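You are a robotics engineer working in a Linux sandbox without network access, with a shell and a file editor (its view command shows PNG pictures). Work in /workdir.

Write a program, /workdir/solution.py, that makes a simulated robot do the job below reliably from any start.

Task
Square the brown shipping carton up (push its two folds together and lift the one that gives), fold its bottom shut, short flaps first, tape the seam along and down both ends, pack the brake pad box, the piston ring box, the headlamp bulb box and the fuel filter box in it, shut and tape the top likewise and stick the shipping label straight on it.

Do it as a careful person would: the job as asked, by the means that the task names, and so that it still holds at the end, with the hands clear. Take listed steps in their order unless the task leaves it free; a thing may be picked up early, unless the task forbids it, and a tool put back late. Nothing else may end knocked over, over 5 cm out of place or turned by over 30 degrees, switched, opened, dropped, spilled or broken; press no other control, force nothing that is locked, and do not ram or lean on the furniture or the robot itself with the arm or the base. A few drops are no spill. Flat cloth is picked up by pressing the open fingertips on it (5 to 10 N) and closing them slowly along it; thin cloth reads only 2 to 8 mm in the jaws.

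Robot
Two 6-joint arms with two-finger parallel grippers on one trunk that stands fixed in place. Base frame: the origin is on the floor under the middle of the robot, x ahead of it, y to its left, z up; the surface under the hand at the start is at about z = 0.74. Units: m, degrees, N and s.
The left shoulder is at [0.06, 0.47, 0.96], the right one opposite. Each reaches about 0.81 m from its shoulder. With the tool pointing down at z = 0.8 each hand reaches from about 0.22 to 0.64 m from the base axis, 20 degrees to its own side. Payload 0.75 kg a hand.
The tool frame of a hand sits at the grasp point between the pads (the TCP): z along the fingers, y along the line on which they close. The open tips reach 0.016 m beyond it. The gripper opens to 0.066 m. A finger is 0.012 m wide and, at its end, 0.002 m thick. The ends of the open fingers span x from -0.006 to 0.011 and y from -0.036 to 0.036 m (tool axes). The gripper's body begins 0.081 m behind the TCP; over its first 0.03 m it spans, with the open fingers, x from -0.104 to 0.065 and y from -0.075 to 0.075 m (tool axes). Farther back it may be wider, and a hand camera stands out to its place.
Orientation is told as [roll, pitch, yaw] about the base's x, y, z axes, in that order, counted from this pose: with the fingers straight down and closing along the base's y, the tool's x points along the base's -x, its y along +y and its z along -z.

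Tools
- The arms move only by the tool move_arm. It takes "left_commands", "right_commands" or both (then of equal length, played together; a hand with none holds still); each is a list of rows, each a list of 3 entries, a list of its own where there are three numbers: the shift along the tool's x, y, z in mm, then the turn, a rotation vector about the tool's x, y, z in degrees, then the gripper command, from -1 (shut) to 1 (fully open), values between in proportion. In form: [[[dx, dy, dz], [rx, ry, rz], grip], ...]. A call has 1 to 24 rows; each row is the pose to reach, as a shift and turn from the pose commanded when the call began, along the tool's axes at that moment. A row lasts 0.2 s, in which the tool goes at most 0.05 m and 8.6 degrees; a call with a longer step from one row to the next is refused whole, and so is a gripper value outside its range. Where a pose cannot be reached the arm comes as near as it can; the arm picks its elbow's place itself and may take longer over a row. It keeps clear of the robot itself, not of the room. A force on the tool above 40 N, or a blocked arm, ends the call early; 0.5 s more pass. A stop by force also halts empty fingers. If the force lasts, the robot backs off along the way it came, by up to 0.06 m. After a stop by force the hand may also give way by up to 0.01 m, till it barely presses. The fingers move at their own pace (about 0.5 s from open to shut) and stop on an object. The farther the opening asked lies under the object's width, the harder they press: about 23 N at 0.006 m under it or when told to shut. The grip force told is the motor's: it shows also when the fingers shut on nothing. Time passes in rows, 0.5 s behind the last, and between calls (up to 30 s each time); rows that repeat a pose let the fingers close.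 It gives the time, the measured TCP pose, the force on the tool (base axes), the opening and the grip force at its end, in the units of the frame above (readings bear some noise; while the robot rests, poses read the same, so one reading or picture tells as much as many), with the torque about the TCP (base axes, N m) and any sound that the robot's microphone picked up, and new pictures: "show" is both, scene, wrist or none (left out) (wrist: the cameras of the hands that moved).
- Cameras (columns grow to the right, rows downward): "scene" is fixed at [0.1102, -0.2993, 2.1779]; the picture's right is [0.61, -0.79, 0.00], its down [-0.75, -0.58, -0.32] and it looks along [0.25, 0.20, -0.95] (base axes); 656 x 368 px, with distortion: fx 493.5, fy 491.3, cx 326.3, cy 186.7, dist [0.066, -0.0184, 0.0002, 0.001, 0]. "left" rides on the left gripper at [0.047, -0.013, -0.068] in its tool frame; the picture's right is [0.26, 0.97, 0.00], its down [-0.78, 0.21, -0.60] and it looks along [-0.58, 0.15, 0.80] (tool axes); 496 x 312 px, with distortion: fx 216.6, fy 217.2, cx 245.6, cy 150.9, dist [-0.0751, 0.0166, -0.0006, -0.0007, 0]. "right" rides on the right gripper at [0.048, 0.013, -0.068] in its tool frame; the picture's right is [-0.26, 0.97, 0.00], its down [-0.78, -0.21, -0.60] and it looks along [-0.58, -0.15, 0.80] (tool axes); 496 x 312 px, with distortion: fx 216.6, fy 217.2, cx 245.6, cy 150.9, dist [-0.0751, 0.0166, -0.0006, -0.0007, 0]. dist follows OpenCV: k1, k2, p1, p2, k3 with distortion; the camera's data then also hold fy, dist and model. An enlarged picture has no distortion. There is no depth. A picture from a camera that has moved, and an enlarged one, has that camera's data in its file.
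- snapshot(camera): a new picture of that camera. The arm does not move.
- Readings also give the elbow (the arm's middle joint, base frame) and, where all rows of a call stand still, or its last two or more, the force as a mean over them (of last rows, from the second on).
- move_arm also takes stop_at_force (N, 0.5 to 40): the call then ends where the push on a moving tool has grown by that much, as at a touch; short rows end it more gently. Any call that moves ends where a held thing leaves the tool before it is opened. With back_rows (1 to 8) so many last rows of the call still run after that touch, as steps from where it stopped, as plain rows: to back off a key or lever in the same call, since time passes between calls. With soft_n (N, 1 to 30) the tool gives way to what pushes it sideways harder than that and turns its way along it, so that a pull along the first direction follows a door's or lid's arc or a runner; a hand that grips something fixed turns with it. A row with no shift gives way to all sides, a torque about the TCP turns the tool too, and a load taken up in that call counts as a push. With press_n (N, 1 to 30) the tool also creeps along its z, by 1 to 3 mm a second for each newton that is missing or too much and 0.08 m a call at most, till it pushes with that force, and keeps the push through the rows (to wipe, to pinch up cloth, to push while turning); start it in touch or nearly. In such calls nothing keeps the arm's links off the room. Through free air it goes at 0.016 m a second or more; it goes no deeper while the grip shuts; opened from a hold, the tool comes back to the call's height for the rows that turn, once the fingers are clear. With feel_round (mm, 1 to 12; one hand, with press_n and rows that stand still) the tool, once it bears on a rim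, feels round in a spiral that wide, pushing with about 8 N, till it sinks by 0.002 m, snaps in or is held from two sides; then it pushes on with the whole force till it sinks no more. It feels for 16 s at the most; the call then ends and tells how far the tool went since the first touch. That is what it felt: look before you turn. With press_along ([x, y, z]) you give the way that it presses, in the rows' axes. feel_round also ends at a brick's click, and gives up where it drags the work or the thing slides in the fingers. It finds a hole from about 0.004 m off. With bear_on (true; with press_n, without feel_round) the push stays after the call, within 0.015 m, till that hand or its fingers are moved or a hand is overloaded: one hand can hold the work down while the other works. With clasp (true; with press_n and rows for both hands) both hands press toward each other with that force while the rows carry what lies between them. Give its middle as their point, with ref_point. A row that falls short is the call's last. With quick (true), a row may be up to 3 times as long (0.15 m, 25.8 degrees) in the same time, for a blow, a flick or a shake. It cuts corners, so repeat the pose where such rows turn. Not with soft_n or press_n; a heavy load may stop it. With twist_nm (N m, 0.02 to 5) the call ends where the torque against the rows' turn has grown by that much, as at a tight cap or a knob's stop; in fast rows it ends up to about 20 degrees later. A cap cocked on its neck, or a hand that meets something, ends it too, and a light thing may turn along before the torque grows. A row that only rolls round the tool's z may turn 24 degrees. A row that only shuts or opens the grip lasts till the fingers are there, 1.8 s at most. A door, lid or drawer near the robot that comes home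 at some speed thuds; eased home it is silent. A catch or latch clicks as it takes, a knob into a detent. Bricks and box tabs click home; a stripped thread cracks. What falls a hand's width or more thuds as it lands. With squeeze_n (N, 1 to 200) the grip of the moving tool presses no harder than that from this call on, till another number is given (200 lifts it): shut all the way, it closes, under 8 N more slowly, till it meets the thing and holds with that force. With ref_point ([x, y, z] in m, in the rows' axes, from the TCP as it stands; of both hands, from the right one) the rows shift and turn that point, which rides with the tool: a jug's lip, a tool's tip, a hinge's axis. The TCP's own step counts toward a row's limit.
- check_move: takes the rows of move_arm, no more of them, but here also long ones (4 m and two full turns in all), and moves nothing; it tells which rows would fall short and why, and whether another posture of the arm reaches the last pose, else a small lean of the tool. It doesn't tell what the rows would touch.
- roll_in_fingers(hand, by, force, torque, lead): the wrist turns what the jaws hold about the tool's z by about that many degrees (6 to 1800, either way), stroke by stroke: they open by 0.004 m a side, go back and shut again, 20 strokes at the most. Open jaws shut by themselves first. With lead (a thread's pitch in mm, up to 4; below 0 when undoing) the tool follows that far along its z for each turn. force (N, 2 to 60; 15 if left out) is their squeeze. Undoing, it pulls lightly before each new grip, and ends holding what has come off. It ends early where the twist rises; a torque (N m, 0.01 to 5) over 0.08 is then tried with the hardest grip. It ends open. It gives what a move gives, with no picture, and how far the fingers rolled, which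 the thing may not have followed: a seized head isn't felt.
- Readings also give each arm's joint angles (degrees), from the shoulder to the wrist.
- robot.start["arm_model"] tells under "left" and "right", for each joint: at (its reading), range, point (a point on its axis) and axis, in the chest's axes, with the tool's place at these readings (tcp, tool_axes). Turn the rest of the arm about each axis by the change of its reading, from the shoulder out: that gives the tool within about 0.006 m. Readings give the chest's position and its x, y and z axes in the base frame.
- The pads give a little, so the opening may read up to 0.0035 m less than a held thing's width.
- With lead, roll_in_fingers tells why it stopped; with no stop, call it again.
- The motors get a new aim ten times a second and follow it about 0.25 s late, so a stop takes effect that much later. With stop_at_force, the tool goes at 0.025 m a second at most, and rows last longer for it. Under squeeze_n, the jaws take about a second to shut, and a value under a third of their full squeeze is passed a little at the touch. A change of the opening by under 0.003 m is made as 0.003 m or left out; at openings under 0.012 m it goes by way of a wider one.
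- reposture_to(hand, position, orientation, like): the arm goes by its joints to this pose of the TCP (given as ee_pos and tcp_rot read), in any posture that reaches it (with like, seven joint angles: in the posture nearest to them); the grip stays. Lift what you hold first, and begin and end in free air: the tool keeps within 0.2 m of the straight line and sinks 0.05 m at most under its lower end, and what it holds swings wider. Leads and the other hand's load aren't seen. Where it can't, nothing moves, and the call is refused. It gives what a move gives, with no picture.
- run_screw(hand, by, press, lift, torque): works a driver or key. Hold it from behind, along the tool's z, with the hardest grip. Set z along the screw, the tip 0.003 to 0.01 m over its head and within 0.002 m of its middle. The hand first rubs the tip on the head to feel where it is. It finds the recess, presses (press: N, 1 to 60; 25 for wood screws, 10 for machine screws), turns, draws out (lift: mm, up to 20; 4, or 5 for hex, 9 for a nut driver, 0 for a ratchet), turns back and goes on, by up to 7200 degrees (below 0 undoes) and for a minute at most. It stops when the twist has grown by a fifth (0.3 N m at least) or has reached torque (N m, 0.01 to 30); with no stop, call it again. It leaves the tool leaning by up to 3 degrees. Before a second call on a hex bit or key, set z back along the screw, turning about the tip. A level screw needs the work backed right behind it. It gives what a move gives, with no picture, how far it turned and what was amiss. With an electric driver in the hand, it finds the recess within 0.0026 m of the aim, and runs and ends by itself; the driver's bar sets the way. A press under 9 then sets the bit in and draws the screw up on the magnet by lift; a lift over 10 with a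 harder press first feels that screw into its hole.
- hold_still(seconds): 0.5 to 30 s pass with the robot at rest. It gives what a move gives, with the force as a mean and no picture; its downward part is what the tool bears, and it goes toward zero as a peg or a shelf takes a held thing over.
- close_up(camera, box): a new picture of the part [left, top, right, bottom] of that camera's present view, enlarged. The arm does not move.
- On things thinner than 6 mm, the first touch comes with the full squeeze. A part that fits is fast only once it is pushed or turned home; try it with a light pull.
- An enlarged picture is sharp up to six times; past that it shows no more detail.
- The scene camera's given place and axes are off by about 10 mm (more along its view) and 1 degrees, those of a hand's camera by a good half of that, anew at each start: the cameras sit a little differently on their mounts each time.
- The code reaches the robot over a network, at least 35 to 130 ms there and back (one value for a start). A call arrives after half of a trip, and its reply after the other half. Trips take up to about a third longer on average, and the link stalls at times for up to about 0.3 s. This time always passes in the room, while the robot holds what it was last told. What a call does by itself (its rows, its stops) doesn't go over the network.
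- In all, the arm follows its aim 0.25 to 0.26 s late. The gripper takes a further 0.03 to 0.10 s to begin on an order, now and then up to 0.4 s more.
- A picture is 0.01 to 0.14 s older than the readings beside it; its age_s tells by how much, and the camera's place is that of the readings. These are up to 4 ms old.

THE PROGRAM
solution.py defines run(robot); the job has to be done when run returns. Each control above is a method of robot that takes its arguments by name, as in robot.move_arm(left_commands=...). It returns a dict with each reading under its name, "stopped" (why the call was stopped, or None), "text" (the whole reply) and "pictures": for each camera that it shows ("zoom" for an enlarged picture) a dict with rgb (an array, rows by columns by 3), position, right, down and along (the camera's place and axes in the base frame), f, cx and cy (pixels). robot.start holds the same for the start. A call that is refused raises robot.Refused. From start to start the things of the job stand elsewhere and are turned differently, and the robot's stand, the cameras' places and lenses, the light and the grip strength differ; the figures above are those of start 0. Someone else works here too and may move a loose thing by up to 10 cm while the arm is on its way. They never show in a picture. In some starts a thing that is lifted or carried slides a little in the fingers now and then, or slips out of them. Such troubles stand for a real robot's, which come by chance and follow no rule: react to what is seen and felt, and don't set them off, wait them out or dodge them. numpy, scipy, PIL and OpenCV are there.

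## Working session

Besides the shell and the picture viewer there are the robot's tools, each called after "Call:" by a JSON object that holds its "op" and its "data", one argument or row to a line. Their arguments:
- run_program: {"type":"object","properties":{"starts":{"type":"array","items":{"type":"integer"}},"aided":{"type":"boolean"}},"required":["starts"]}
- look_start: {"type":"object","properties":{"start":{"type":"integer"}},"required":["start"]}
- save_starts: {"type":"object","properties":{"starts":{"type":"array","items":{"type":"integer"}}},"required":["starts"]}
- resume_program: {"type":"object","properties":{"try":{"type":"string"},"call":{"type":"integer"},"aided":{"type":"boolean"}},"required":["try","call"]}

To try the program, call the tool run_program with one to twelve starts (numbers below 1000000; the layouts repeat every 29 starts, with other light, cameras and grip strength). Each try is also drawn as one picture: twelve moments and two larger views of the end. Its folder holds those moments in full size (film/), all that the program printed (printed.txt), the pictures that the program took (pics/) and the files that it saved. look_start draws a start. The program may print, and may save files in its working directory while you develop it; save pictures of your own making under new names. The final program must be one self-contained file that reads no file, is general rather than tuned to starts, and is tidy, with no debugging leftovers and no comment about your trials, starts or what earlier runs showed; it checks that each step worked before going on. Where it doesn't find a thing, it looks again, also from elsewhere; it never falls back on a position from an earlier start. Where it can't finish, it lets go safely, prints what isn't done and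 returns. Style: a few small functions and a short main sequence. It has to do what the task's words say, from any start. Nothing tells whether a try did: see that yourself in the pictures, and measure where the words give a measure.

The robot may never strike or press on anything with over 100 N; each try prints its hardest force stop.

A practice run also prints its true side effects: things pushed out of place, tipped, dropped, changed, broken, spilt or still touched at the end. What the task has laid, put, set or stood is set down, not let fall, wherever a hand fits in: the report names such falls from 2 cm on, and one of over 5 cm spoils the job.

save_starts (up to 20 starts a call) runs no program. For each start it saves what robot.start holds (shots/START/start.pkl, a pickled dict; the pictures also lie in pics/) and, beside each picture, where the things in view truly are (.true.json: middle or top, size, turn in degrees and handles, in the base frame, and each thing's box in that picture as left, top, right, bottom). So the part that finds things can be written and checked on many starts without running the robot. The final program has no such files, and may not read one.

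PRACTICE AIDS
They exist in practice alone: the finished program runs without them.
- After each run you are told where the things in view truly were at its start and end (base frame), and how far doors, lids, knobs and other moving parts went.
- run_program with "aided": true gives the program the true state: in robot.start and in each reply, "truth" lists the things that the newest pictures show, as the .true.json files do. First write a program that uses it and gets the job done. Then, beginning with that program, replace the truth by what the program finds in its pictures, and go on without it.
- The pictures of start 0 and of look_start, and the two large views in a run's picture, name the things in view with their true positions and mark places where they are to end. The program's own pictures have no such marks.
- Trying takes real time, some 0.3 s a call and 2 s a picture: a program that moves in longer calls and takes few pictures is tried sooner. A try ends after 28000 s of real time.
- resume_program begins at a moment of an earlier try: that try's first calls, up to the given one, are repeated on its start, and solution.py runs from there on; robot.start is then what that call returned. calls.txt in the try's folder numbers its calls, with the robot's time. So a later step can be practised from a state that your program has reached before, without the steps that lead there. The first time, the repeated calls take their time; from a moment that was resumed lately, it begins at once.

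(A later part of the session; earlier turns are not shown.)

```bash
cd /workdir; cat src/core.py
```

```text
"""Squares up a shipping carton, tapes its bottom, packs it, tapes its top and labels it.

Lengths are in metres, angles in degrees and poses are 4 x 4 matrices in the base frame.
A hand's pose is that of the point between its fingertips.
"""
from contextlib import suppress
from dataclasses import dataclass, replace
from itertools import cycle, groupby, product

import cv2
import numpy as np
from numpy.linalg import inv, norm
from scipy.spatial.transform import Rotation

X, Y, Z = np.eye(3)
LEFT, RIGHT = 'left', 'right'
SIDE = {LEFT: 1, RIGHT: -1}
SHUT, OPEN = -1.0, 1.0
TABLE = 0.74
DOWN = np.diag([-1.0, 1.0, -1.0])


class Trouble(Exception):
    """A step did not go as it should."""


# ---------------------------------------------------------------- geometry

def vec(*values):
    return np.array(values, float)


def unit(v):
    return v / norm(v)


def heading(az):
    return vec(np.cos(np.radians(az)), np.sin(np.radians(az)), 0)


def azimuth(v):
    return np.degrees(np.arctan2(v[1], v[0]))


def wrapped(angle, period=360):
    return (angle + period / 2) % period - period / 2


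def turn(axis, angle):
    return cv2.Rodrigues(unit(axis) * np.radians(angle))[0]


def turn_vector(rotation):
    return Rotation.from_matrix(rotation).as_rotvec(degrees=True)


def lean(az, tilt, roll=0):
    """Fingers `tilt` off straight down toward `az`; with no roll they close level, camera below."""
    return turn(Z, az) @ turn(Y, -tilt) @ DOWN @ turn(Z, roll)


def pose(point, rotation=np.eye(3)):
    frame = np.eye(4)
    frame[:3, :3], frame[:3, 3] = rotation, point
    return frame


def at(frame, points):
    return np.asarray(points, float) @ frame[:3, :3].T + frame[:3, 3]


def shifted(frame, shift):
    return pose(frame[:3, 3] + shift, frame[:3, :3])


def backed(frame, distance):
    return shifted(frame, -distance * frame[:3, 2])


def turned(frame, pivot, axis, angle):
    return pose(pivot, turn(axis, angle)) @ shifted(frame, -pivot)


def blend(a, b, share):
    rotation = cv2.Rodrigues(np.radians(turn_vector(a[:3, :3].T @ b[:3, :3])) * share)[0]
    return pose(a[:3, 3] + share * (b[:3, 3] - a[:3, 3]), a[:3, :3] @ rotation)


def apart(a, b):
    return norm(a[:3, 3] - b[:3, 3]), norm(turn_vector(a[:3, :3].T @ b[:3, :3]))


def sweep(first, last, step=10):
    return np.linspace(first, last, int(abs(last - first) / step) + 2)


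def box_distance(points, frame, half):
    beyond = np.abs(at(inv(frame), points)) - half
    return norm(np.maximum(beyond, 0), axis=-1) + np.minimum(beyond.max(-1), 0)


# ---------------------------------------------------------------- the arms

SHOULDER = {hand: vec(0.06, 0.47 * side, 0.96) for hand, side in SIDE.items()}
UPPER_ARM, FOREARM, HAND, TIP, REACH = vec(0.06, 0, 0.3), 0.3, 0.216, 0.016, 0.595
LOWEST, HIGHEST = vec(-175, -104, 2, -175, -105, -175), vec(175, 70, 178, 175, 126, 175)
STIFFNESS = vec(80, 210, 210, 25, 80, 8)  # N m per radian
SAG, MOST_GIVE = 0.006, 0.062
HAND_BALLS = np.array([(0, y, z, r) for y, z, r in ((0, -0.16, 0.04), (0, -0.216, 0.04))]
                      + [(0, s * y, z, r) for s in (-1, 1) for y, z, r in
                         ((0.03, -0.008, 0.008), (0.03, -0.055, 0.02), (0.055, -0.118, 0.028))]
                      + [(-0.08, 0, -0.115, 0.028), (0.04, 0, -0.115, 0.028)])


def joint_frames(hand, joints):
    """Each joint's axis and a point on it, and the hand's pose."""
    roll = -SIDE[hand] * Z
    point, rotation, axes, points = SHOULDER[hand], np.eye(3), [], []
    links = (0 * Z, UPPER_ARM, FOREARM * Z, 0 * Z, 0 * Z, HAND * Z)
    for angle, axis, link in zip(joints, (roll, Y, Y, roll, Y, roll), links):
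        axes.append(rotation @ axis)
        points.append(point)
        rotation = rotation @ turn(axis, angle)
        point = point + rotation @ link
    return np.array(axes), np.array(points), pose(point, rotation)


def arm_balls(hand, joints):
    """Centres and radii of balls that fill the arm."""
    _, points, frame = joint_frames(hand, joints)
    links = np.vstack([np.linspace(points[k], points[k + 1], 6) for k in (1, 2)])
    return np.vstack([links, at(frame, HAND_BALLS[:, :3])]), np.r_[[0.045] * len(links), HAND_BALLS[:, 3]]


def postures(hand, frame):
    """Both sets of joint angles that give this pose."""
    side, upper = SIDE[hand], norm(UPPER_ARM)
    wrist = frame[:3, 3] - HAND * frame[:3, 2] - SHOULDER[hand]
    span = min(norm(wrist), upper + FOREARM - 1e-6)
    rise = np.arctan2(norm(wrist[:2]), wrist[2]) - np.arccos((upper ** 2 + span ** 2 - FOREARM ** 2) / (2 * upper * span))
    bend = np.arccos((span ** 2 - upper ** 2 - FOREARM ** 2) / (2 * upper * FOREARM))
    crank = np.arctan2(UPPER_ARM[0], UPPER_ARM[2])
    arm = vec(-side * azimuth(wrist), np.degrees(rise - crank), np.degrees(bend + crank))
    rest = (turn(Z, azimuth(wrist)) @ turn(Y, arm[1] + arm[2])).T @ frame[:3, :3]
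    first, last = -side * azimuth(rest[:, 2]), -side * azimuth(rest[2] * vec(-1, 1, 1))
    pitch = np.degrees(np.arccos(np.clip(rest[2, 2], -1, 1)))
    return np.r_[arm, first, pitch, last], np.r_[arm, wrapped(first + 180), -pitch, wrapped(last + 180)]


def following(hand, frame, joints):
    """The posture for this pose that a smooth move from these joint angles ends in."""
    return joints + min((wrapped(other - joints) for other in postures(hand, frame)), key=norm)


def joint_room(hand, path, joints):
    """How far the joints stay from their limits along a path begun in this posture."""
    room = np.inf
    for a, b in zip(path[:1] + path, path):
        for share in np.linspace(0, 1, int(apart(a, b)[1] / 15) + 2)[1:]:
            joints = following(hand, blend(a, b, share), joints)
            room = min(room, *(joints - LOWEST), *(HIGHEST - joints))
    return room


def within_reach(hand, frame, pivot=None):
    """The pose, leant toward the shoulder about the fingertips or a pivot as far as the arm's length and swing call for."""
    pivot = frame[:3, 3] if pivot is None else pivot
    axis, best, least = np.cross(SHOULDER[hand] - pivot, pivot - backed(frame, HAND)[:3, 3]), frame, np.inf
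    for angle in range(60):
        leant = turned(frame, pivot, axis, angle)
        stretch = norm(backed(leant, HAND)[:3, 3] - SHOULDER[hand]) - REACH
        excess = 1000 * max(stretch, 0) + max(postures(hand, leant)[0][1] + 4 - HIGHEST[1], 0)
        if excess >= least:
            break
        best, least = leant, excess
    return best


def raised(joints, angle):
    """The posture lifted at the shoulder, but not so far that the wrist comes over it."""
    wrist = turn(Y, joints[1]) @ (UPPER_ARM + turn(Y, joints[2]) @ Z * FOREARM)
    return joints - vec(0, np.clip(np.degrees(np.arctan2(wrist[0], wrist[2])) - 25, 0, angle), 0, 0, 0, 0)


def between(route):
    """Postures a few degrees apart along a way through these."""
    return route[:1] + [joints for a, b in zip(route, route[1:])
                        for joints in np.linspace(a, b, int(np.ceil(np.abs(b - a).max() / 6)) + 1)[1:]]


class Arms:
    """Moves the hands along paths of poses and keeps track of what they were told."""

    def __init__(self, robot):
        self.robot, self.reading, self.heard = robot, robot.start, ''
        self.grips = {hand: OPEN for hand in SIDE}
        self.aim = {hand: self.pose(hand) for hand in SIDE}
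        self.lag = {hand: SAG * Z for hand in SIDE}
        self.obstacles = {}

    def pose(self, hand):
        rotation = Rotation.from_euler('xyz', self.reading[hand + '_tcp_rot'], degrees=True).as_matrix()
        return backed(pose(self.reading[hand + '_ee_pos'], rotation @ DOWN), -TIP)

    def joints(self, hand):
        return np.delete(self.reading[hand + '_joint angles'], 2).astype(float)

    def opening(self, hand):
        return self.reading[hand + '_finger_gap']

    def goal(self, hand):
        return shifted(self.aim[hand], -self.lag[hand])

    def call(self, name, hands, **arguments):
        self.reading = getattr(self.robot, name)(**arguments)
        self.heard += ' '.join(line for line in self.reading['text'].splitlines() if line.startswith('heard'))
        if self.reading['stopped']:
            self.aim.update({hand: self.pose(hand) for hand in hands})
            raise Trouble(self.reading['stopped'])

    def play(self, rows, **options):
        """Sends one pose for each row and hand."""
        for first in range(0, len(next(iter(rows.values()))), 24):
            commands = {}
            for hand, frames in rows.items():
                start = inv(backed(self.aim[hand], TIP))
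                steps = [start @ backed(frame, TIP) for frame in frames[first:first + 24]]
                commands[hand + '_commands'] = [
                    [(1000 * step[:3, 3]).tolist(), turn_vector(step[:3, :3]).tolist(), self.grips[hand]] for step in steps]
                self.aim[hand] = frames[first:first + 24][-1]
            self.call('move_arm', rows, **commands, **options)

    def move(self, paths, speed=0.15, spin=35):
        """Follows a pose or a list of poses for each hand named; two lists go in step."""
        paths = {hand: [self.aim[hand]] + [within_reach(hand, shifted(frame, self.lag[hand]))
                                           for frame in np.reshape(path, (-1, 4, 4))] for hand, path in paths.items()}
        rows = {hand: [] for hand in paths}
        for k in range(1, len(next(iter(paths.values())))):
            seconds = max(max(np.divide(apart(path[k - 1], path[k]), (speed, spin))) for path in paths.values())
            count = max(1, int(np.ceil(seconds / 0.2)))
            for hand, path in paths.items():
                rows[hand] += [blend(path[k - 1], path[k], (row + 1) / count) for row in range(count)]
        self.play(rows)

    def shift(self, shifts, speed=0.15):
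        """Moves from where the hands are, whatever they were pressing toward."""
        self.lag.update({hand: SAG * Z for hand in shifts})
        self.move({hand: [self.pose(hand), shifted(self.pose(hand), shift)] for hand, shift in shifts.items()}, speed)

    def reach(self, paths, speed=0.12, tolerance=0.002):
        """Moves through free air and then makes up for the sag and friction of the joints."""
        self.move(paths, speed)
        goals = {hand: self.goal(hand) for hand in paths}
        for _ in range(3):
            errors = {hand: goal[:3, 3] - self.pose(hand)[:3, 3] for hand, goal in goals.items()}
            errors = {hand: error for hand, error in errors.items() if norm(error) > tolerance}
            if not errors:
                break
            for hand, error in errors.items():
                self.lag[hand] = np.clip(self.lag[hand] + 0.8 * error, (-0.015, -0.015, -0.001), (0.015, 0.015, 0.025))
            self.move({hand: goals[hand] for hand in errors})

    def touch(self, frames):
        """Sets fingertips down on what lies at these poses and gives the heights at which they came to rest."""
        for hand in frames:
            self.lag[hand][2] = SAG
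        self.move({hand: self.pushing(hand, frame, -7 * Z) for hand, frame in frames.items()}, 0.03)
        return {hand: self.pose(hand)[2, 3] for hand in frames}

    def wait(self, seconds):
        self.play({hand: [self.aim[hand]] * round(seconds / 0.2) for hand in SIDE})

    def withdraw(self):
        """Draws both hands back from whatever they were at, and up."""
        for hand in SIDE:
            frame = self.pose(hand)
            rise = np.clip(TABLE + 0.33 - frame[2, 3], 0, 0.12)
            for way in (backed(frame, rise / 2), shifted(backed(frame, rise / 2), rise * Z)):
                with suppress(Trouble):
                    self.move({hand: way}, 0.08)

    def pushing(self, hand, frame, force):
        """The pose to aim for so that the soft joints push with this force at `frame`."""
        axes, points, _ = joint_frames(hand, following(hand, frame, self.joints(hand)))
        levers = np.cross(axes, frame[:3, 3] - points)
        give = levers @ force / STIFFNESS
        give *= min(1, MOST_GIVE / (norm(give @ levers) + 1e-9))
        return pose(frame[:3, 3] + give @ levers, cv2.Rodrigues(give @ axes)[0] @ frame[:3, :3])

    def grip(self, grips, rows=3, **options):
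        self.grips.update({hand: float(grip) for hand, grip in grips.items()})
        self.play({hand: [self.aim[hand]] * rows for hand in grips}, **options)

    def clearance(self, hand, route):
        """The least room between the arm and its surroundings on a way through these postures."""
        centres, radii = (np.concatenate(part) for part in zip(*(arm_balls(hand, joints) for joints in between(route))))
        other = LEFT if hand == RIGHT else RIGHT
        others, other_radii = arm_balls(other, self.joints(other))
        room = [box_distance(centres, *box) for box in self.obstacles.values()]
        room.append((norm(centres[:, None] - others, axis=-1) - other_radii).min(1))
        return (np.min(room, axis=0) - radii).min()

    def reposture(self, hand, joints):
        frame = joint_frames(hand, joints)[2]
        angles = Rotation.from_matrix(frame[:3, :3] @ DOWN).as_euler('xyz', degrees=True)
        try:
            self.call('reposture_to', [hand], hand=hand, position=backed(frame, TIP)[:3, 3].tolist(),
                      orientation=angles.tolist(), like=np.insert(joints, 2, 0).tolist())
        except self.robot.Refused as refusal:
            raise Trouble(str(refusal))
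        self.aim[hand] = frame

    def swing(self, hand, goal):
        """Goes by the joints to a posture, lifting the arm over what lies between."""
        start = self.joints(hand)
        if np.allclose(start, goal):
            return
        enough = min(0.04, self.clearance(hand, [start]), self.clearance(hand, [goal])) - 0.004
        best, room = None, -np.inf
        for up, down in sorted(product((0, 12, 25, 40, 60), repeat=2), key=sum):
            route = [start, raised(start, up), raised(goal, down), goal]
            if room < enough and (found := self.clearance(hand, route)) > room:
                best, room = route, found
        self.lag[hand] = SAG * Z
        # Rows cannot steer the wrist where it is straight, so that stretch is left to the joints.
        for straight, stretch in groupby(between(best)[1:], key=lambda joints: abs(joints[4]) < 15):
            stretch = list(stretch)
            if straight:
                for joints in stretch[::-6][::-1]:
                    self.reposture(hand, joints)
            else:
                self.move({hand: [joint_frames(hand, joints)[2] for joints in stretch]}, 0.24, 42)

    def travel(self, hand, *path):
        """Goes to the start of a path, in the posture from which all of it can be followed."""
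        path = [within_reach(hand, frame) for frame in path]
        self.swing(hand, max(postures(hand, path[0]), key=lambda joints: min(joint_room(hand, path, joints), 12)
                             - 0.01 * norm(joints - self.joints(hand))))
```

```bash
cd /workdir; cat src/things.py; cat src/job.py
```

```text
# ---------------------------------------------------------------- the things

NEAR, FAR, RIGHT_FLAP, LEFT_FLAP = range(4)
FLAP, FACE, FLOOR = 0.086, 0.053, -0.045
BOARD = TABLE + 0.009
GOODS = {'headlamp bulb box': vec(0.078, 0.04, 0.04), 'fuel filter box': vec(0.088, 0.038, 0.038),
         'brake pad box': vec(0.085, 0.052, 0.03), 'piston ring box': vec(0.075, 0.055, 0.022)}
# The gun's frame lies in its roller, with x from the handle to the roller and z up when it lies on its side.
GUN_HANDLE = vec(-0.234, 0.035, 0)
GUN_GRIP = pose(vec(-0.184, 0.035, -0.018), lean(0, 10, 180))
GUN_HELD = pose(vec(-0.183, 0.035, -0.02), lean(0, 49, 180))  # lifted, it swings until the handle rests on the hand


@dataclass(frozen=True)
class Carton:
    """The carton, with the end that is worked on up or, when it lies, toward the robot."""
    x: float
    y: float
    az: float
    shear: float = 90
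    lying: bool = False
    based: bool = False  # whether the other end is shut
    flaps: tuple = (0, 0, 0, 0)

    @property
    def level(self):
        """The frame in its middle with x along the seam and z up."""
        height = 0.004 + 0.085 * np.sin(np.radians(self.shear)) if self.lying else FACE if self.based else 0.137
        return pose(vec(self.x, self.y, TABLE + height), turn(Z, self.az))

    @property
    def frame(self):
        """The frame in its middle with x along the seam and z toward the end that is worked on."""
        return self.level @ pose(0 * Z, turn(X, -90 * self.lying))

    @property
    def half_length(self):
        return 0.124 + 0.085 * abs(np.cos(np.radians(self.shear)))

    def point(self, along, across, up):
        return at(self.level, (along, across, up))

    def hinge(self, flap):
        """The frame in the middle of a flap's hinge, with x out of the carton and y along the hinge."""
        side = 1 if flap in (FAR, LEFT_FLAP) else -1
        if flap in (NEAR, FAR):
            middle, out = vec(0.12 * side, 0, 0.047), self.shear - 90 * side
        else:
            middle, out = 0.085 * side * heading(self.shear) + 0.051 * Z, 90 * side
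        return self.frame @ pose(middle + 0.002 * heading(out), turn(Z, out))

    def on_flap(self, flap, angle, radius, off=0.0):
        """A point this far from a flap's hinge and `off` its outer face, were it folded by this angle."""
        return at(self.hinge(flap), turn(Y, -angle) @ vec(off, 0, radius))

    def bounds(self):
        skew, spread = np.radians(self.shear), FLAP * np.sin(np.radians(max(0, -min(self.flaps))))
        top = FACE + (0 if min(self.flaps) > 85 else FLAP)
        bottom = FACE + (0 if self.based else FLAP)
        return (backed(self.frame, (bottom - top) / 2),
                vec(self.half_length, 0.004 + 0.085 * np.sin(skew) + spread, (top + bottom) / 2))


# ---------------------------------------------------------------- the job

class Job:
    """The robot and what is known of its things."""

    def __init__(self, robot):
        self.arms, self.sight = Arms(robot), Sight(robot)
        self.carton = self.place = self.gun_home = self.held = self.label = self.goods = self.board = None
        self.arms.obstacles = {'table and boards': (pose(vec(0, 0, TABLE)), vec(2, 2, 0.07)),
                               'stand': (pose(vec(-0.1, 0, TABLE)), vec(0.27, 0.6, 0.1)),
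                               'back of the table': (pose(vec(0.9, 0, TABLE)), vec(0.2, 1, 0.25))}

    def clear_view(self, frame, half, hands=SIDE):
        """Swings arms aside until they hide nothing of this box from the scene camera."""
        points = at(frame, half * np.array(list(product((-1, 0, 1), repeat=3))))
        for hand in hands:
            now = self.arms.joints(hand)
            choices = [raised(now, up) - vec(out, 0, 0, 0, 0, 0) for out in range(0, int(now[0]) + 80, 12) for up in (0, 15, 35)]
            choices = [now] + [joints for joints in choices if self.arms.clearance(hand, [joints]) > 0.04]
            self.arms.swing(hand, min(choices, key=lambda joints: self.sight.hidden(points, *arm_balls(hand, joints)).sum()))

    def expect(self, **changes):
        self.carton = replace(self.carton, **changes)
        self.arms.obstacles['carton'] = self.carton.bounds()

    def look(self, hands=SIDE):
        """Measures the carton anew."""
        frame, half = self.carton.bounds()
        self.clear_view(frame, half + 0.01, hands)
        self.carton = self.sight.carton(self.carton)
        self.expect()
        return self.carton

    def until(self, done, action, what, tries=3):
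        """Repeats an action until its check passes."""
        for _ in range(tries):
            if done():
                return
            try:
                action()
            except Trouble as trouble:
                print(f'Trying again to {what}: {trouble}')
                self.arms.withdraw()
        if not done():
            raise Trouble(f'could not {what}')


def work_place(gun):
    """A place on the table beside the tape board that both arms reach, side on to the left shoulder."""
    handle = at(gun, GUN_HANDLE)
    places = [vec(x, y, 0.96) for x in np.arange(max(0.35, handle[0] - 0.015), 0.5, 0.005)
              for y in handle[1] - np.arange(0.235, 0.37, 0.005)]
    best = min(places, key=lambda place: 3 * abs(norm(place - SHOULDER[LEFT]) - 0.555) + 2 * abs(place[0] - 0.39))
    return dict(x=best[0], y=best[1], az=max(36, azimuth(best - SHOULDER[LEFT]) + 95))


def board_under(goods):
    """The frame and half size of the board that the spares stand on in two rows."""
    places = np.array([frame[:3, 3] for frame in goods.values()])
    length = unit((places[:2].mean(0) - places[2:].mean(0)) * (1, 1, 0))
    return pose(places.mean(0) + 0.01 * length, turn(Z, azimuth(length))), vec(0.17, 0.105, 0.05)


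def survey(job):
    job.clear_view(pose(vec(0.47, -0.02, TABLE)), vec(0.15, 0.55, 0.02))
    job.carton, job.gun_home, job.label = job.sight.flat_carton(), job.sight.gun(), job.sight.label()
    job.goods = job.sight.goods()
    job.place, job.board = work_place(job.gun_home), board_under(job.goods)
    job.expect()


def to_gun(job, point):
    return GUN_HANDLE[1] - at(inv(job.gun_home), point)[1]


class Squeeze:
    """Where the hands go as the lying carton opens, with its left fold drawn away from the tape gun."""

    def __init__(self, job):
        self.arms, self.carton = job.arms, job.carton
        self.along = heading(self.carton.az)
        self.pitch = turn(self.along, -12)  # hands in line with the forearms give way less
        self.first = vec(self.carton.x, self.carton.y, TABLE) + self.along * self.carton.half_length
        self.first_room = to_gun(job, self.first)

    def room(self, shear):
        gained = 0.2 * (np.cos(np.radians(max(self.carton.shear, 32))) - np.cos(np.radians(shear)))
        return np.clip(self.first_room + gained, self.first_room, max(self.first_room, 0.22))

    def wall(self, shear):
        return Z * np.sin(np.radians(shear)) - self.along * np.cos(np.radians(shear))

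    def left_fold(self, shear):
        return self.first - self.along * (self.room(shear) - self.first_room)

    def push(self, shear):
        """The force on the right fold: toward the left fold at first, then down the wall so that nothing slides."""
        squeeze = np.interp(shear, (20, 34, 45, 60, 72, 84), (18, 14.5, 11, 8, 6, 0))
        bearing = np.interp(shear, (70, 84, 105, 135), (0, 14, 12, 5))
        return (squeeze * unit(0.24 * self.along - 0.17 * self.wall(shear))
                + min(bearing, 4) * self.wall(shear + 90) - bearing * self.wall(shear))

    def left(self, shear, share=1.0):
        """The left fingertips as a stop: leaning on the table, their front edge is level with the crease."""
        tilt = np.interp(self.room(shear), (0.115, 0.145, 0.17, 0.21), (12, 20, 20, 36))
        risen = np.interp(shear, (20, 40), (0, 1))
        frame = pose(self.left_fold(shear) + 0.003 * self.along + 0.005 * risen * Z, self.pitch @ lean(self.carton.az + 180, tilt))
        return self.arms.pushing(LEFT, frame, -share * self.push(min(shear, 70)) * (1, 1, 0) - 7 * (share > 0) * (1 - risen) * Z)

    def right(self, shear, share=1.0):
        """The flank of the right fingers on the other fold, rolling over it as it rises."""
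        fold = self.left_fold(shear) - 0.244 * self.along + 0.17 * self.wall(shear) + 0.008 * Z
        frame = pose(fold, self.pitch @ lean(self.carton.az, np.interp(shear, (30, 80), (14, -35)), 90))
        return self.arms.pushing(RIGHT, frame @ pose((0, -0.005, 0.013)), share * self.push(shear))

    def both(self, shear, share=1.0):
        return {LEFT: self.left(shear, share), RIGHT: self.right(shear, share)}

    def parted(self, shear, gap):
        return {hand: shifted(frame, gap * SIDE[hand] * self.along) for hand, frame in self.both(shear, 0).items()}


def drag(job, shift):
    """Slides the flat carton lengthwise with the left fingertips."""
    arms, along = job.arms, heading(job.carton.az)
    frame = pose(job.carton.point(0.02, 0, 0.007), lean(job.carton.az + 180, 12))
    arms.grip({LEFT: SHUT}, 1)
    arms.travel(LEFT, shifted(frame, 0.04 * Z))
    arms.touch({LEFT: frame})
    arms.move({LEFT: arms.pushing(LEFT, shifted(frame, shift * along), 4 * np.sign(shift) * along - 7 * Z)}, 0.04)
    arms.move({LEFT: [shifted(frame, shift * along + height * Z) for height in (0.005, 0.05)]})


def best_shift(job):
    """How far the flat carton should slide for a fingertip to fit between each fold and the board beside it."""
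    def room(shift):
        left, right = (job.carton.point(shift + side * job.carton.half_length, 0, 0) for side in (1, -1))
        corners = [job.carton.point(shift - job.carton.half_length, across, 0) for across in (-0.137, 0.137)]
        return min((to_gun(job, left) - 0.095) / 3, box_distance(right, *job.board) - 0.025,
                   box_distance(corners, *job.board).min() + 0.005, 0.017) - 0.1 * abs(shift)

    return max(np.arange(-0.06, 0.06, 0.003), key=room)


def squeeze_open(job, gap, rise):
    """Pushes the two folds together, lifts the right one and takes it well past square, since card springs back."""
    arms, squeeze, start = job.arms, Squeeze(job), job.carton.shear
    along, parted = squeeze.along, squeeze.parted(start, gap)

    def push_to(shears, share=1.0):
        """Gives the distance between the hands afterwards."""
        arms.move(together([squeeze.both(shear, share) for shear in shears]), 0.045, 20)
        span = apart(arms.pose(LEFT), arms.pose(RIGHT))[0]
        if span < norm(0.24 * along - 0.17 * squeeze.wall(shears[-1])) - 0.02:
            raise Trouble('a fingertip slipped off its fold')
        return span

    arms.grip({LEFT: SHUT, RIGHT: SHUT}, 1)
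    for hand, frame in parted.items():
        arms.travel(hand, shifted(frame, 0.09 * Z), frame, *(squeeze.both(shear)[hand] for shear in sweep(start, 86)))
    arms.reach(lifted(parted, 0.02))
    if start < 5:
        heights = arms.touch(parted)
        hand = max(heights, key=heights.get)
        if heights[hand] > TABLE + 0.008:
            arms.shift({LEFT: 0.07 * Z, RIGHT: 0.07 * Z})
            drag(job, -0.012 * SIDE[hand])
            raise Trouble('no room for a finger beside a fold')
        arms.lag[RIGHT] += rise * Z
    else:
        arms.reach({RIGHT: parted[RIGHT]})
        arms.touch({LEFT: parted[LEFT]})
    push_to([start], 0.45)
    if start < 20:
        try:
            flat = push_to([start + 7], 0.55)
            push_to([start + 9])
            if flat - push_to([start + 18, start + 32]) < 0.007:
                raise Trouble('the folds did not give')
        except Trouble:
            arms.move(together([squeeze.both(start + 6, 0.45), lifted(parted, 0.008)]), 0.06)
            raise
        start += 38
    push_to(sweep(min(start, 80), 86, 6))
    away = squeeze.left(86, 0)
    arms.move({LEFT: [shifted(away, 0.03 * along + 0.03 * Z), shifted(away, 0.16 * along + 0.17 * Z)]})
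    arms.move({RIGHT: [squeeze.right(shear) for shear in sweep(94, 141)]}, 0.05)
    arms.wait(4.5)
    arms.move({RIGHT: [shifted(squeeze.right(135, 0), height * Z) for height in (0.02, 0.12)]}, 0.05)
    middle = squeeze.left_fold(90) - 0.124 * along
    job.expect(x=middle[0], y=middle[1], shear=90)


def square_up(job):
    gaps, rises = cycle((0.008, 0.008, 0.012, 0.012)), cycle((0, 0.005, 0.009))
    if abs(best_shift(job)) > 0.008:
        drag(job, best_shift(job))
    job.until(lambda: abs(job.look().shear - 90) < 7, lambda: squeeze_open(job, next(gaps), next(rises)),
              'square the carton up', tries=10)


def turn_up(job):
    """Pinches a short flap of the lying carton and stands it at the work place, that end up."""
    arms, carton = job.arms, job.carton
    goal = replace(carton, lying=False, **job.place)
    sagged = replace(goal, shear=78).hinge(NEAR) @ inv(goal.hinge(NEAR))  # its own weight skews it on the way
    goal = sagged @ goal.frame
    pinch = pose(carton.on_flap(NEAR, carton.flaps[NEAR], FLAP - 0.03))
    pinch = inv(carton.frame) @ pose(pinch[:3, 3] + 0.02 * Z, lean(carton.az - 90, 45))
    lifted, above = shifted(carton.frame, 0.06 * Z), shifted(goal, 0.04 * Z)
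    way = [shifted(blend(lifted, above, share), 0.045 * np.sin(np.pi * share) * Z) @ pinch for share in np.linspace(0, 1, 9)]
    arms.grip({RIGHT: 0.4}, 1)
    arms.travel(RIGHT, backed(carton.frame @ pinch, 0.08), *way)
    arms.reach({RIGHT: backed(carton.frame @ pinch, 0.055)})
    arms.reach({RIGHT: carton.frame @ pinch}, 0.08)
    arms.grip({RIGHT: SHUT})
    arms.move({RIGHT: way}, 0.2, 42)
    arms.move({RIGHT: shifted(goal @ pinch, 0.003 * Z)}, 0.04)
    arms.grip({RIGHT: 0.2})
    arms.move({RIGHT: backed(arms.goal(RIGHT), 0.08)})
    job.expect(lying=False, **job.place)


def stand_up(job):
    job.until(lambda: not job.look().lying, lambda: turn_up(job), 'stand the carton up')


def together(steps):
    return {hand: [step[hand] for step in steps] for hand in SIDE}


def lifted(frames, height):
    return {hand: shifted(frame, height * Z) for hand, frame in frames.items()}


def come_down(arms, steps, grip, lift=0.07):
    """Lowers both hands to the first of these pairs of poses, in postures that suit them all."""
    arms.grip({LEFT: grip, RIGHT: grip}, 1)
    for hand, path in together(steps).items():
        arms.travel(hand, shifted(path[0], lift * Z), *path)
    arms.reach(lifted(steps[0], lift / 2 + 0.01))
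    arms.reach(steps[0], tolerance=0.004)


def pinching_long_flaps(carton, angle):
    return {hand: carton.hinge(flap) @ pose(0 * Z, turn(Y, -angle)) @ pose((FLAP - 0.026) * Z, lean(-90 * SIDE[hand], tilt))
            for hand, flap, tilt in ((LEFT, LEFT_FLAP, 0), (RIGHT, RIGHT_FLAP, 22))}


def carry_and_spread(job):
    """Pinches both long flaps, takes the carton to the work place, trues it and bends the flaps out of the way."""
    arms, carton = job.arms, job.carton
    goal = replace(carton, shear=90, **job.place)
    past = replace(goal, shear=90 + np.clip(0.8 * (90 - carton.shear), -15, 15))
    angle = min(np.mean(carton.flaps[2:]), -6)
    found = {hand: pinching_long_flaps(carton, min(carton.flaps[flap], -6))[hand]
             for hand, flap in ((LEFT, LEFT_FLAP), (RIGHT, RIGHT_FLAP))}
    steps = [found, lifted(found, 0.02), lifted(pinching_long_flaps(past, angle), 0.02)]
    steps += [pinching_long_flaps(past, bent) for bent in sweep(angle, -48)]
    come_down(arms, steps, 0.4)
    arms.grip({LEFT: SHUT, RIGHT: SHUT})
    arms.move(together(steps[1:]), 0.08)
    arms.wait(4)
    arms.move(together([pinching_long_flaps(goal, bent) for bent in sweep(-48, -28)]), 0.08)
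    arms.grip({LEFT: 0.2, RIGHT: 0.2})
    arms.move({hand: backed(arms.goal(hand), 0.07) for hand in SIDE})
    job.expect(shear=90, flaps=(*carton.flaps[:2], -28, -28), **job.place)


def in_place(job):
    carton, place = job.look(), job.place
    return (np.hypot(carton.x - place['x'], carton.y - place['y']) < 0.02 and abs(carton.az - place['az']) < 6
            and abs(carton.shear - 90) < 8 and max(carton.flaps[2:]) < -18)


def spread(job):
    job.until(lambda: in_place(job), lambda: carry_and_spread(job), 'put the carton in place with its long flaps spread')


def bend_in(job):
    """Pushes both short flaps in at once with the pads, far enough for them to spring back to level."""
    arms, carton = job.arms, job.carton

    def hands(angle):
        state = replace(carton, shear=np.interp(angle, (5, 60), (carton.shear, 90)))
        radius, tilt = np.interp(angle, (70, 110), (0.066, 0.061)), np.interp(angle, (110, 150), (22, 6))
        return {hand: pose(state.on_flap(flap, angle, radius, 0.002) + 0.008 * heading(state.az + 90),
                           lean(azimuth(-state.hinge(flap)[:3, 0]), tilt, -90 * SIDE[hand])) @ pose(-0.013 * SIDE[hand] * Y)
                for hand, flap in ((LEFT, FAR), (RIGHT, NEAR))}

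    start = min(carton.flaps[:2])
    steps = [hands(angle) for angle in sweep(start - 5, 160)]
    come_down(arms, steps, -0.2 if start > 30 else 0.3)
    arms.grip({LEFT: -0.25, RIGHT: -0.25}, 2)
    arms.move(together(steps[1:]), 0.08)
    arms.wait(4)
    arms.move(together([*map(hands, sweep(160, 85, 20)), lifted(hands(85), 0.12)]), 0.1)
    job.expect(flaps=(90, 90, *carton.flaps[2:]))


def fold_short_flaps(job):
    job.until(lambda: min(job.look().flaps[:2]) > 85, lambda: bend_in(job), 'fold the short flaps')


def press_top(job, along, across, force):
    """Bears on the shut carton with the right fingertips, from its right side."""
    arms, carton = job.arms, job.carton
    frame = pose(carton.point(along, across, FACE + 0.003), lean(carton.az + 58, 42))
    arms.reach({RIGHT: shifted(frame, 0.016 * Z)}, 0.06, 0.004)
    arms.lag[RIGHT][2] = SAG
    arms.move({RIGHT: arms.pushing(RIGHT, frame, -force * Z)}, 0.04)


def bend_shut(job):
    """Folds both long flaps down; the right hand then spans the seam and holds them."""
    arms, carton = job.arms, job.carton

    def hands(angle, off=0.004):
        return {hand: pose(carton.on_flap(flap, angle, 0.058, off) + along * heading(carton.az), lean(carton.az + az, 42))
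                for hand, flap, along, az in ((LEFT, LEFT_FLAP, 0, -90), (RIGHT, RIGHT_FLAP, 0.012, 58))}

    start = min(carton.flaps[2:])
    steps = [hands(start, 0.04)] + [hands(angle) for angle in sweep(start, 90)]
    come_down(arms, steps, SHUT, 0.08)
    arms.move(together(steps[1:] + [{hand: arms.pushing(hand, frame, -8 * Z) for hand, frame in steps[-1].items()}]), 0.08)
    arms.wait(2)
    arms.move({RIGHT: shifted(steps[-1][RIGHT], 0.016 * Z + 0.03 * heading(carton.az))}, 0.05)
    arms.grip({RIGHT: OPEN})
    press_top(job, 0.072, 0, 14)
    arms.move({LEFT: [shifted(steps[-1][LEFT], 0.02 * Z), backed(steps[-1][LEFT], 0.12)]})
    job.expect(flaps=(90, 90, 90, 90))


def fold_long_flaps(job):
    job.until(lambda: min(job.look([LEFT]).flaps[2:]) > 82, lambda: bend_shut(job), 'fold the long flaps')


def gun_at(job, along, up, tilt, across=0.0, side=0.0):
    """The left hand's pose for the gun's roller here on the carton, its handle tilted forward and to the left."""
    lag, upright = job.arms.lag[LEFT], np.column_stack([-Z, -X, Y])
    gun = shifted(job.carton.frame @ pose(vec(along, across, up), turn(Y, tilt) @ upright @ turn(Y, side)), lag)
    return shifted(within_reach(LEFT, gun @ job.held, gun[:3, 3]), -lag)


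def gun_way(job):
    """From above the gun's place round the carton's left side to its near end."""
    grip, up = job.gun_home @ GUN_GRIP, 0.91 - job.carton.frame[2, 3]
    return [shifted(grip, 0.13 * Z + 0.04 * job.gun_home[:3, 0]), pose(vec(*grip[:2, 3], 1.04), lean(0, 5, 180)),
            gun_at(job, 0, up, -5, 0.2), gun_at(job, -0.18, up, -5, 0.13), gun_at(job, -0.18, up, -5)]


def take_gun(job):
    """Lifts the handle in a light grip, so that it swings to its stop on the hand, and only then grips hard."""
    arms, grip, job.held = job.arms, job.gun_home @ GUN_GRIP, GUN_HELD
    way = gun_way(job)
    arms.grip({LEFT: OPEN}, 1)
    arms.travel(LEFT, shifted(grip, 0.12 * Z), grip, *way)
    arms.reach({LEFT: shifted(grip, 0.05 * Z)})
    arms.reach({LEFT: grip}, 0.06)
    arms.grip({LEFT: SHUT}, 7, squeeze_n=10)
    arms.move({LEFT: [shifted(grip, 0.07 * Z + 0.012 * job.gun_home[:3, 0]), way[0]]}, 0.08)
    arms.grip({LEFT: SHUT}, 4, squeeze_n=200)
    arms.move({LEFT: way[1:]}, 0.12)
    arms.reach({LEFT: gun_at(job, -0.165, -0.003, -10)})
    job.held = inv(job.sight.held_gun(arms.pose(LEFT) @ inv(job.held))) @ arms.pose(LEFT)


def put_gun_back(job):
    arms, grip = job.arms, job.gun_home @ GUN_GRIP
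    arms.move({LEFT: gun_way(job)[2::-1]}, 0.12)
    arms.reach({LEFT: shifted(grip, 0.004 * Z)}, 0.06)
    arms.grip({LEFT: 0.4})
    arms.move({LEFT: shifted(grip, 0.15 * Z)})


def roll(job, *places, speed=0.05):
    """Takes the roller through these places and tells whether tape was heard to come off.

    The arm is soft, so a place inside the carton stands for a push on it."""
    job.arms.heard = ''
    job.arms.move({LEFT: [gun_at(job, *place) for place in places]}, speed, 15)
    return 'rip' in job.arms.heard


def tape_wall(job, on_wall, lowest):
    """Presses the roller on an end wall, harder until the tape takes, and runs it up over the edge."""
    for depth in np.arange(0.028, 0.08, 0.012):
        if roll(job, *(on_wall(lowest + up, depth) for up in (0.018, 0, 0.018))):
            roll(job, on_wall(lowest, depth + 0.012), on_wall(0.07, depth + 0.012))
            return
    raise Trouble('the tape did not take on an end wall')


def tape_near_wall(job):
    """The gun hangs along this wall, so a turn of the wrist does the pressing."""
    job.arms.reach({LEFT: gun_at(job, -0.15, 0.005, -12)}, tolerance=0.004)
    tape_wall(job, lambda up, depth: (depth - 0.137, up + 0.2 * depth, -12 - 300 * depth, -0.004), -0.012)
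    roll(job, (-0.105, 0.09, -10), (-0.105, 0.062, -3))


def tape_top(job, first, last):
    def on_top(along):
        return along, np.interp(along, (-0.1, 0.1), (0.035, 0.02)), np.interp(along, (-0.04, 0), (0, 12)), 0.004, 3

    if not roll(job, *map(on_top, np.linspace(first, last, 6))):
        raise Trouble('the tape did not take on the seam')


def tape_far_wall(job):
    """The gun swings over in the air and is drawn back against the wall."""
    roll(job, (0.115, 0.08, 12), (0.155, 0.075, 25), (0.15, 0.015, 65, 0, 6))
    tape_wall(job, lambda up, depth: (0.13 - depth, up, 65, 0, 6), -0.022)
    roll(job, (0.11, 0.11, 60), (0.19, 0.15, 30), speed=0.1)


def tape_seam(job):
    arms = job.arms
    tape_near_wall(job)
    tape_top(job, -0.105, -0.04)
    arms.shift({RIGHT: 0.04 * Z})
    arms.grip({RIGHT: SHUT}, 1)
    arms.shift({RIGHT: -0.07 * heading(job.carton.az + 90) + 0.01 * Z})
    press_top(job, -0.05, -0.06, 14)
    tape_top(job, -0.04, 0.112)
    tape_far_wall(job)
    arms.move({LEFT: [gun_at(job, 0.17, 0.14, 15, 0.03), gun_at(job, 0.1, 0.11, 10, 0.17)]})
    arms.shift({RIGHT: 0.07 * Z})
    see(job, 'end')


STEPS = (survey, square_up, stand_up, spread, fold_short_flaps, fold_long_flaps, take_gun, tape_seam, put_gun_back)
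```

View /workdir/v/a.png

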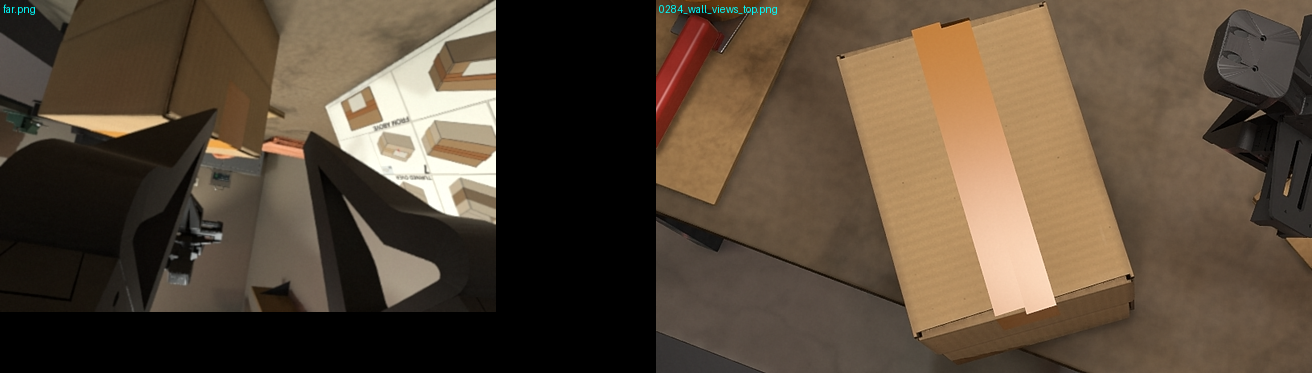

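```bash
cd /workdir; cat src/dev.py; cat b.py; cat lg.sh; cat x5.py
```

```text
# ================================================================ development shim (not in the final program)
import pickle, base64, builtins, traceback, time
from PIL import Image
np.set_printoptions(precision=3, suppress=True, linewidth=220)
TRUTH, FRESH, DEV = {}, {}, dict(n=0, step='', shots=0)
def log(*a):
    with open('log.txt', 'a') as f: builtins.print(*a, file=f)
print = log

class Spy:
    """Wraps the robot: counts calls, keeps the truth, saves pictures."""
    def __init__(s, robot): s.robot, s.start, s.Refused = robot, robot.start, robot.Refused; s.note(robot.start)
    def note(s, r):
        if 'left_ee_pos' in r: DEV['last'] = {k: v for k, v in r.items() if k != 'pictures'}
        if r.get('truth') and r.get('pictures'):
            FRESH.clear(); FRESH.update({t['name'].replace('brown shipping carton ', ''): t for t in r['truth']}); TRUTH.update(FRESH)
        return r
    def __getattr__(s, name):
        def f(**k):
            DEV['n'] += 1
            try: r = s.note(getattr(s.robot, name)(**k))
            except s.Refused as e: log('   REFUSED', DEV['n'], name, str(e)[:300]); raise
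            extra = [l for l in r.get('text', '').split('\n') if not l.startswith(('left', 'right', 'chest', 'time_s', 'stops so')) and l.strip()]
            if extra and name not in ('snapshot', 'close_up') and not all(l.startswith('heard') for l in extra): log('   NOTE', DEV['n'], ' | '.join(extra)[:300])
            return r
        return f

def native():
    """Carton from the truth: frame (x to left wall, y to back wall, z to top), shear, flap angles."""
    s = TRUTH['left wall']['now']
    for k in ('back wall', 'right wall', 'left wall'):
        if k in FRESH: s = 180 - FRESH[k]['now'] if k == 'back wall' else FRESH[k]['now']
    e = vec(-np.cos(np.radians(s)), np.sin(np.radians(s)), 0); o = vec(e[1], -e[0], 0)
    mid = {'left': .12 * X + .002 * o, 'right': -.12 * X - .002 * o, 'back': .085 * e + .002 * Y, 'front': -.085 * e - .002 * Y}
    A, B = [], []
    for src in (FRESH, TRUTH):
        for w, p in mid.items():
            if w + ' wall' in src: A.append(p); B.append(src[w + ' wall']['centre'])
            for end, sg in (('top', 1), ('bottom', -1)):
                if f'{w} {end} flap' in src: A.append(p + sg * Z * (.047 if w in ('left', 'right') else .051)); B.append(src[f'{w} {end} flap']['pivot'])
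        if len(A) >= 4: break
    A, B = np.array(A), np.array(B)
    R = Rotation.align_vectors(B - B.mean(0), A - A.mean(0))[0].as_matrix()
    return pose(B.mean(0) - R @ A.mean(0), R), s

def true_carton(based):
    N, s = native(); end = 'top' if based else 'bottom'
    lying = abs(N[2, 2]) < .7
    up = N[:3, 2] * (1 if based else -1)
    if not lying and up[2] < 0: end = 'bottom' if based else 'top'; up = -up
    sx = 1 if N[:3, 0] @ heading(60) > 0 else -1
    x = N[:3, 0] * sx; sy = 1 if np.cross(up, x) @ N[:3, 1] > 0 else -1
    names = ('right', 'left')[::sx] + ('front', 'back')[::sy]
    fl = tuple(TRUTH.get(f'{w} {end} flap', {}).get('now', 0) for w in names)
    DEV['tilt'] = round(np.degrees(np.arcsin(abs(N[2, 2])) if lying else np.arccos(min(1, abs(N[2, 2])))), 1); DEV['z'] = N[2, 3].round(3)
    return Carton(N[0, 3], N[1, 3], azimuth(x), s if sx * sy < 0 else 180 - s, lying, based and end == 'top', fl)

def true_gun(y=Y):
    if 'red tape gun' not in TRUTH:
        t = TRUTH['shipping label']; L = pose(vec(*t['centre'][:2], .778), turn(Z, t['yaw'] + 90)); return L @ pose(vec(-.155, -.164, 0) - GUN_HANDLE)
    t = TRUTH['red tape gun']; h = np.array(t['handles'][0]); d = unit(np.array(t['centre']) - h)
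    z = unit(np.cross(d, y)); R = np.column_stack([d, np.cross(z, d), z]) @ turn(Z, -10.25)
    return pose(h - R @ GUN_HANDLE, R)

def show(c): return f'({c.x:.3f},{c.y:.3f}) az {c.az:.0f} sh {c.shear:.0f}{" lying" * bool(c.lying)}{" based" * bool(c.based)}' + (f' tilt {DEV.get("tilt")} z {DEV.get("z")}' if DEV.get('tilt', 0) > .5 else '') + (f' fl {np.round(c.flaps).astype(int)}' if max(abs(f - 90) for f in c.flaps) > 1.5 else '')

class TruthSight:
    def __init__(s, robot): s.robot = robot; s.view = robot.snapshot(camera='scene')['pictures']['scene']
    def hidden(s, points, centres, radii):
        eye = s.view['position']; d = points - eye; L = norm(d, axis=1); d /= L[:, None]
        t = np.clip(d @ (centres - eye).T, 0, L[:, None])
        return (norm(eye + d[:, None] * t[..., None] - centres, axis=-1) < radii + .02).any(1)
    def shot(s, tag, centre=None, size=.3):
        p = s.robot.snapshot(camera='scene')['pictures']['scene']; fresh = dict(FRESH); out = dict(scene=p)
        if centre is not None and SAVE:
            d = centre - p['position']; u = vec(d @ p['right'], d @ p['down']) / (d @ p['along']) * p['f'] + (p['cx'], p['cy']); r = size / norm(d) * p['f']
            H, W = p['rgb'].shape[:2]
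            out['zoom'] = s.robot.close_up(camera='scene', box=[int(max(0, u[0] - r)), int(max(0, u[1] - r * .75)), int(min(W, u[0] + r)), int(min(H, u[1] + r * .75))])['pictures']['zoom']
            FRESH.update(fresh)
        if SAVE:
            name = f'{DEV["n"]:04d}_{DEV["step"]}_{tag}'; Image.fromarray(out.get('zoom', p)['rgb']).save(name + '.png')
            pickle.dump(dict(out, truth=dict(TRUTH), fresh=dict(FRESH), last=DEV['last']), open(name + '.pkl', 'wb'))
    def carton(s, guess):
        s.shot('carton', guess.level[:3, 3]); c = true_carton(guess.based); log(DEV['n'], 'look', show(c)); return c
    def flat_carton(s): s.shot('flat'); return true_carton(False)
    def gun(s): s.shot('gun'); return true_gun()
    def held_gun(s, guess): s.shot('held', guess[:3, 3] + .1 * Z); return true_gun(guess[:3, 1])
    def goods(s):
        s.shot('goods'); return {k: pose(TRUTH[k]['centre'], turn(Z, TRUTH[k]['yaw'])) for k in GOODS}
    def label(s):
        t = TRUTH['shipping label']; return pose(t['centre'], turn(Z, t['yaw'] + 90))
if 'Sight' not in globals() or USE_TRUTH: Sight = TruthSight

def see(job, tag, size=.2, up=.06):
    global SAVE; was, SAVE = SAVE, True; TruthSight.shot(job.sight, tag, job.carton.level[:3, 3] + up * Z, size); SAVE = was

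def probe(arms, tag=''):
    job = DEV['job']
    if 'DRY' in globals(): return
    arms.robot.snapshot(camera='scene'); c = true_carton(job.carton.based); S = inv(c.level); r = arms.reading
    hands = [f'{h[0].upper()} {(at(S, arms.pose(h)[:3, 3]) * 1000).round().astype(int)} F{(S[:3, :3] @ r[h + "_ft_force"]).round().astype(int)} g{arms.opening(h) * 1000:.0f}' for h in SIDE]
    now = show(c); same = now == DEV.get('shown'); DEV['shown'] = now
    hands = [t for h, t in zip(SIDE, hands) if DEV.get(h) is None or norm(DEV[h] - arms.pose(h)[:3, 3]) > .002]; DEV.update({h: arms.pose(h)[:3, 3] for h in SIDE})
    log(' ', DEV['n'], tag, *hands, '' if same else now, *([DEV['extra'](arms, c)] if DEV.get('extra') else []))

def gun_extra(arms, c):
    if arms.opening(LEFT) > .05 or arms.opening(LEFT) < .01 or 'red tape gun' not in FRESH: return ''
    G = inv(c.frame) @ true_gun(-arms.pose(LEFT)[:3, 1]); x = G[:3, 0]; H = inv(true_gun(-arms.pose(LEFT)[:3, 1])) @ arms.pose(LEFT)
    h = ' '.join(l[7:] for l in arms.reading['text'].splitlines() if l.startswith('heard'))
    return f'GUN {(G[:3, 3] * 1000).round().astype(int)} lean {np.degrees(np.arctan2(-x[0], -x[2])):.0f} side {np.degrees(np.arcsin(-x[1])):.0f} piv {np.degrees(np.arctan2(H[0, 2], -H[2, 2])):.0f} tw {np.degrees(np.arcsin(H[1, 2])):.0f} {h}'
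DEV['extra'] = gun_extra

_play = Arms.play
def play(s, rows, **o):
    if DEV['step'] not in VERBOSE or 'DRY' in globals(): return _play(s, rows, **o)
    n = len(next(iter(rows.values())))
    for k in range(0, n, CHUNK):
        try: _play(s, {h: f[k:k + CHUNK] for h, f in rows.items()}, **o)
        finally:
            if not DEV.get('quiet'): probe(s)
Arms.play = play
_reach = Arms.reach
def reach(s, *a, **k):
    DEV['quiet'] = True
    try: _reach(s, *a, **k)
    finally: DEV['quiet'] = False
    if DEV['step'] in VERBOSE: probe(s, 'reached')
Arms.reach = reach
_swing = Arms.swing
def swing(s, *a, **k):
    DEV['quiet'] = True
    try: _swing(s, *a, **k)
    finally: DEV['quiet'] = False
Arms.swing = swing

def run(robot):
    robot = Spy(robot); job = DEV['job'] = Job(robot); first = 0
    if 'STATE' in globals():
        st = pickle.loads(base64.b64decode(STATE)); first = st['k']; DEV['n'] += st['n']
        job.__dict__.update(st['job']); job.arms.__dict__.update(st['arms']); TRUTH.update({**st['truth'], **TRUTH})
        if job.carton: job.carton = Carton(**job.carton)
        if 'sight' in st and not USE_TRUTH: job.sight.__dict__.update(st['sight'])
    for k, step in list(enumerate(STEPS + (None,)))[first:]:
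        j = {a: b for a, b in job.__dict__.items() if a not in ('arms', 'sight')}
        if job.carton: j['carton'] = dict(job.carton.__dict__)
        with open('state.pkl', 'ab') as f: pickle.dump(dict(k=k, n=DEV['n'], job=j, truth=dict(TRUTH), q={h: job.arms.joints(h) for h in SIDE}, arms={a: b for a, b in job.arms.__dict__.items() if a not in ('robot', 'reading')}, sight={a: b for a, b in job.sight.__dict__.items() if a not in ('robot', 'arms', 'view')}), f)
        if step is None or k > LAST: break
        DEV['step'] = step.__name__; log(f'== {k} {step.__name__} call {DEV["n"]} t={job.arms.reading["time_s"]}')
        try: step(job)
        except Exception: log(traceback.format_exc()[-400:]); break
    log('== end call', DEV['n'], 't', job.arms.reading['time_s'])
#!/usr/bin/env python3
"""Builds solution.py for development: b.py [-r RUN[:START] STEP] [-l LAST] [-v step,step] [-c CHUNK] [-s] [-p] [-x extra.py]"""
import argparse, glob, pickle, base64, os
a = argparse.ArgumentParser(); a.add_argument('-r', nargs=2); a.add_argument('-l', type=int, default=99); a.add_argument('-v', default=''); a.add_argument('-c', type=int, default=24)
a.add_argument('-s', action='store_true'); a.add_argument('-p', action='store_true'); a.add_argument('-x'); a.add_argument('-o', default='solution.py'); a = a.parse_args()
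R = lambda f: open('/workdir/src/' + f).read() if os.path.exists('/workdir/src/' + f) else ''
head = f'\nVERBOSE, CHUNK, LAST, SAVE, USE_TRUTH = {a.v.split(",")!r}, {a.c}, {a.l}, {a.s}, {not a.p}\n'
if a.r:
    n, _, st = a.r[0].partition(":"); d = glob.glob(f"/workdir/runs/{int(n):03d}_" + (f"start{st}" if st else "*"))[0]; f = open(d + '/state.pkl', 'rb'); got = None
    while True:
        try: s = pickle.load(f)
        except EOFError: break
        if s['k'] == int(a.r[1]): got = s
    head += 'STATE = ' + repr(base64.b64encode(pickle.dumps(got))) + '\n'; print('resume', os.path.basename(d), 'call', got['n'])
open('/workdir/' + a.o, 'w').write(R('core.py') + R('things.py') + R('see.py') + R('job.py') + head + R('dev.py') + (open(a.x).read() if a.x else ''))
#!/bin/bash
# lg.sh [run] : logs of a run, shortened
r=${1:-$(ls runs | tail -1 | cut -c1-3)}
for d in runs/${r}_*; do echo "# $d"; sed -e 's/ tilt 0.0//; s/ fl \[0 0 0 0\]//; s/; the commanded pose is now the measured one//; s/  */ /g; s/\[ /[/g' $d/log.txt | cut -c1-${W:-170} | grep -v '^ *[~^]*$' | head -${N:-70}; done

def wall_views(job):
    arms, c = job.arms, job.carton
    arms.shift({RIGHT: -0.1 * heading(c.az + 90)})
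    f = pose(c.point(.2, .09, .05), lean(c.az - 125, 45)); arms.travel(LEFT, f)
    Image.fromarray(arms.robot.snapshot(camera='left')['pictures']['left']['rgb']).save('far.png'); see(job, 'top')
STEPS += (wall_views,)
```

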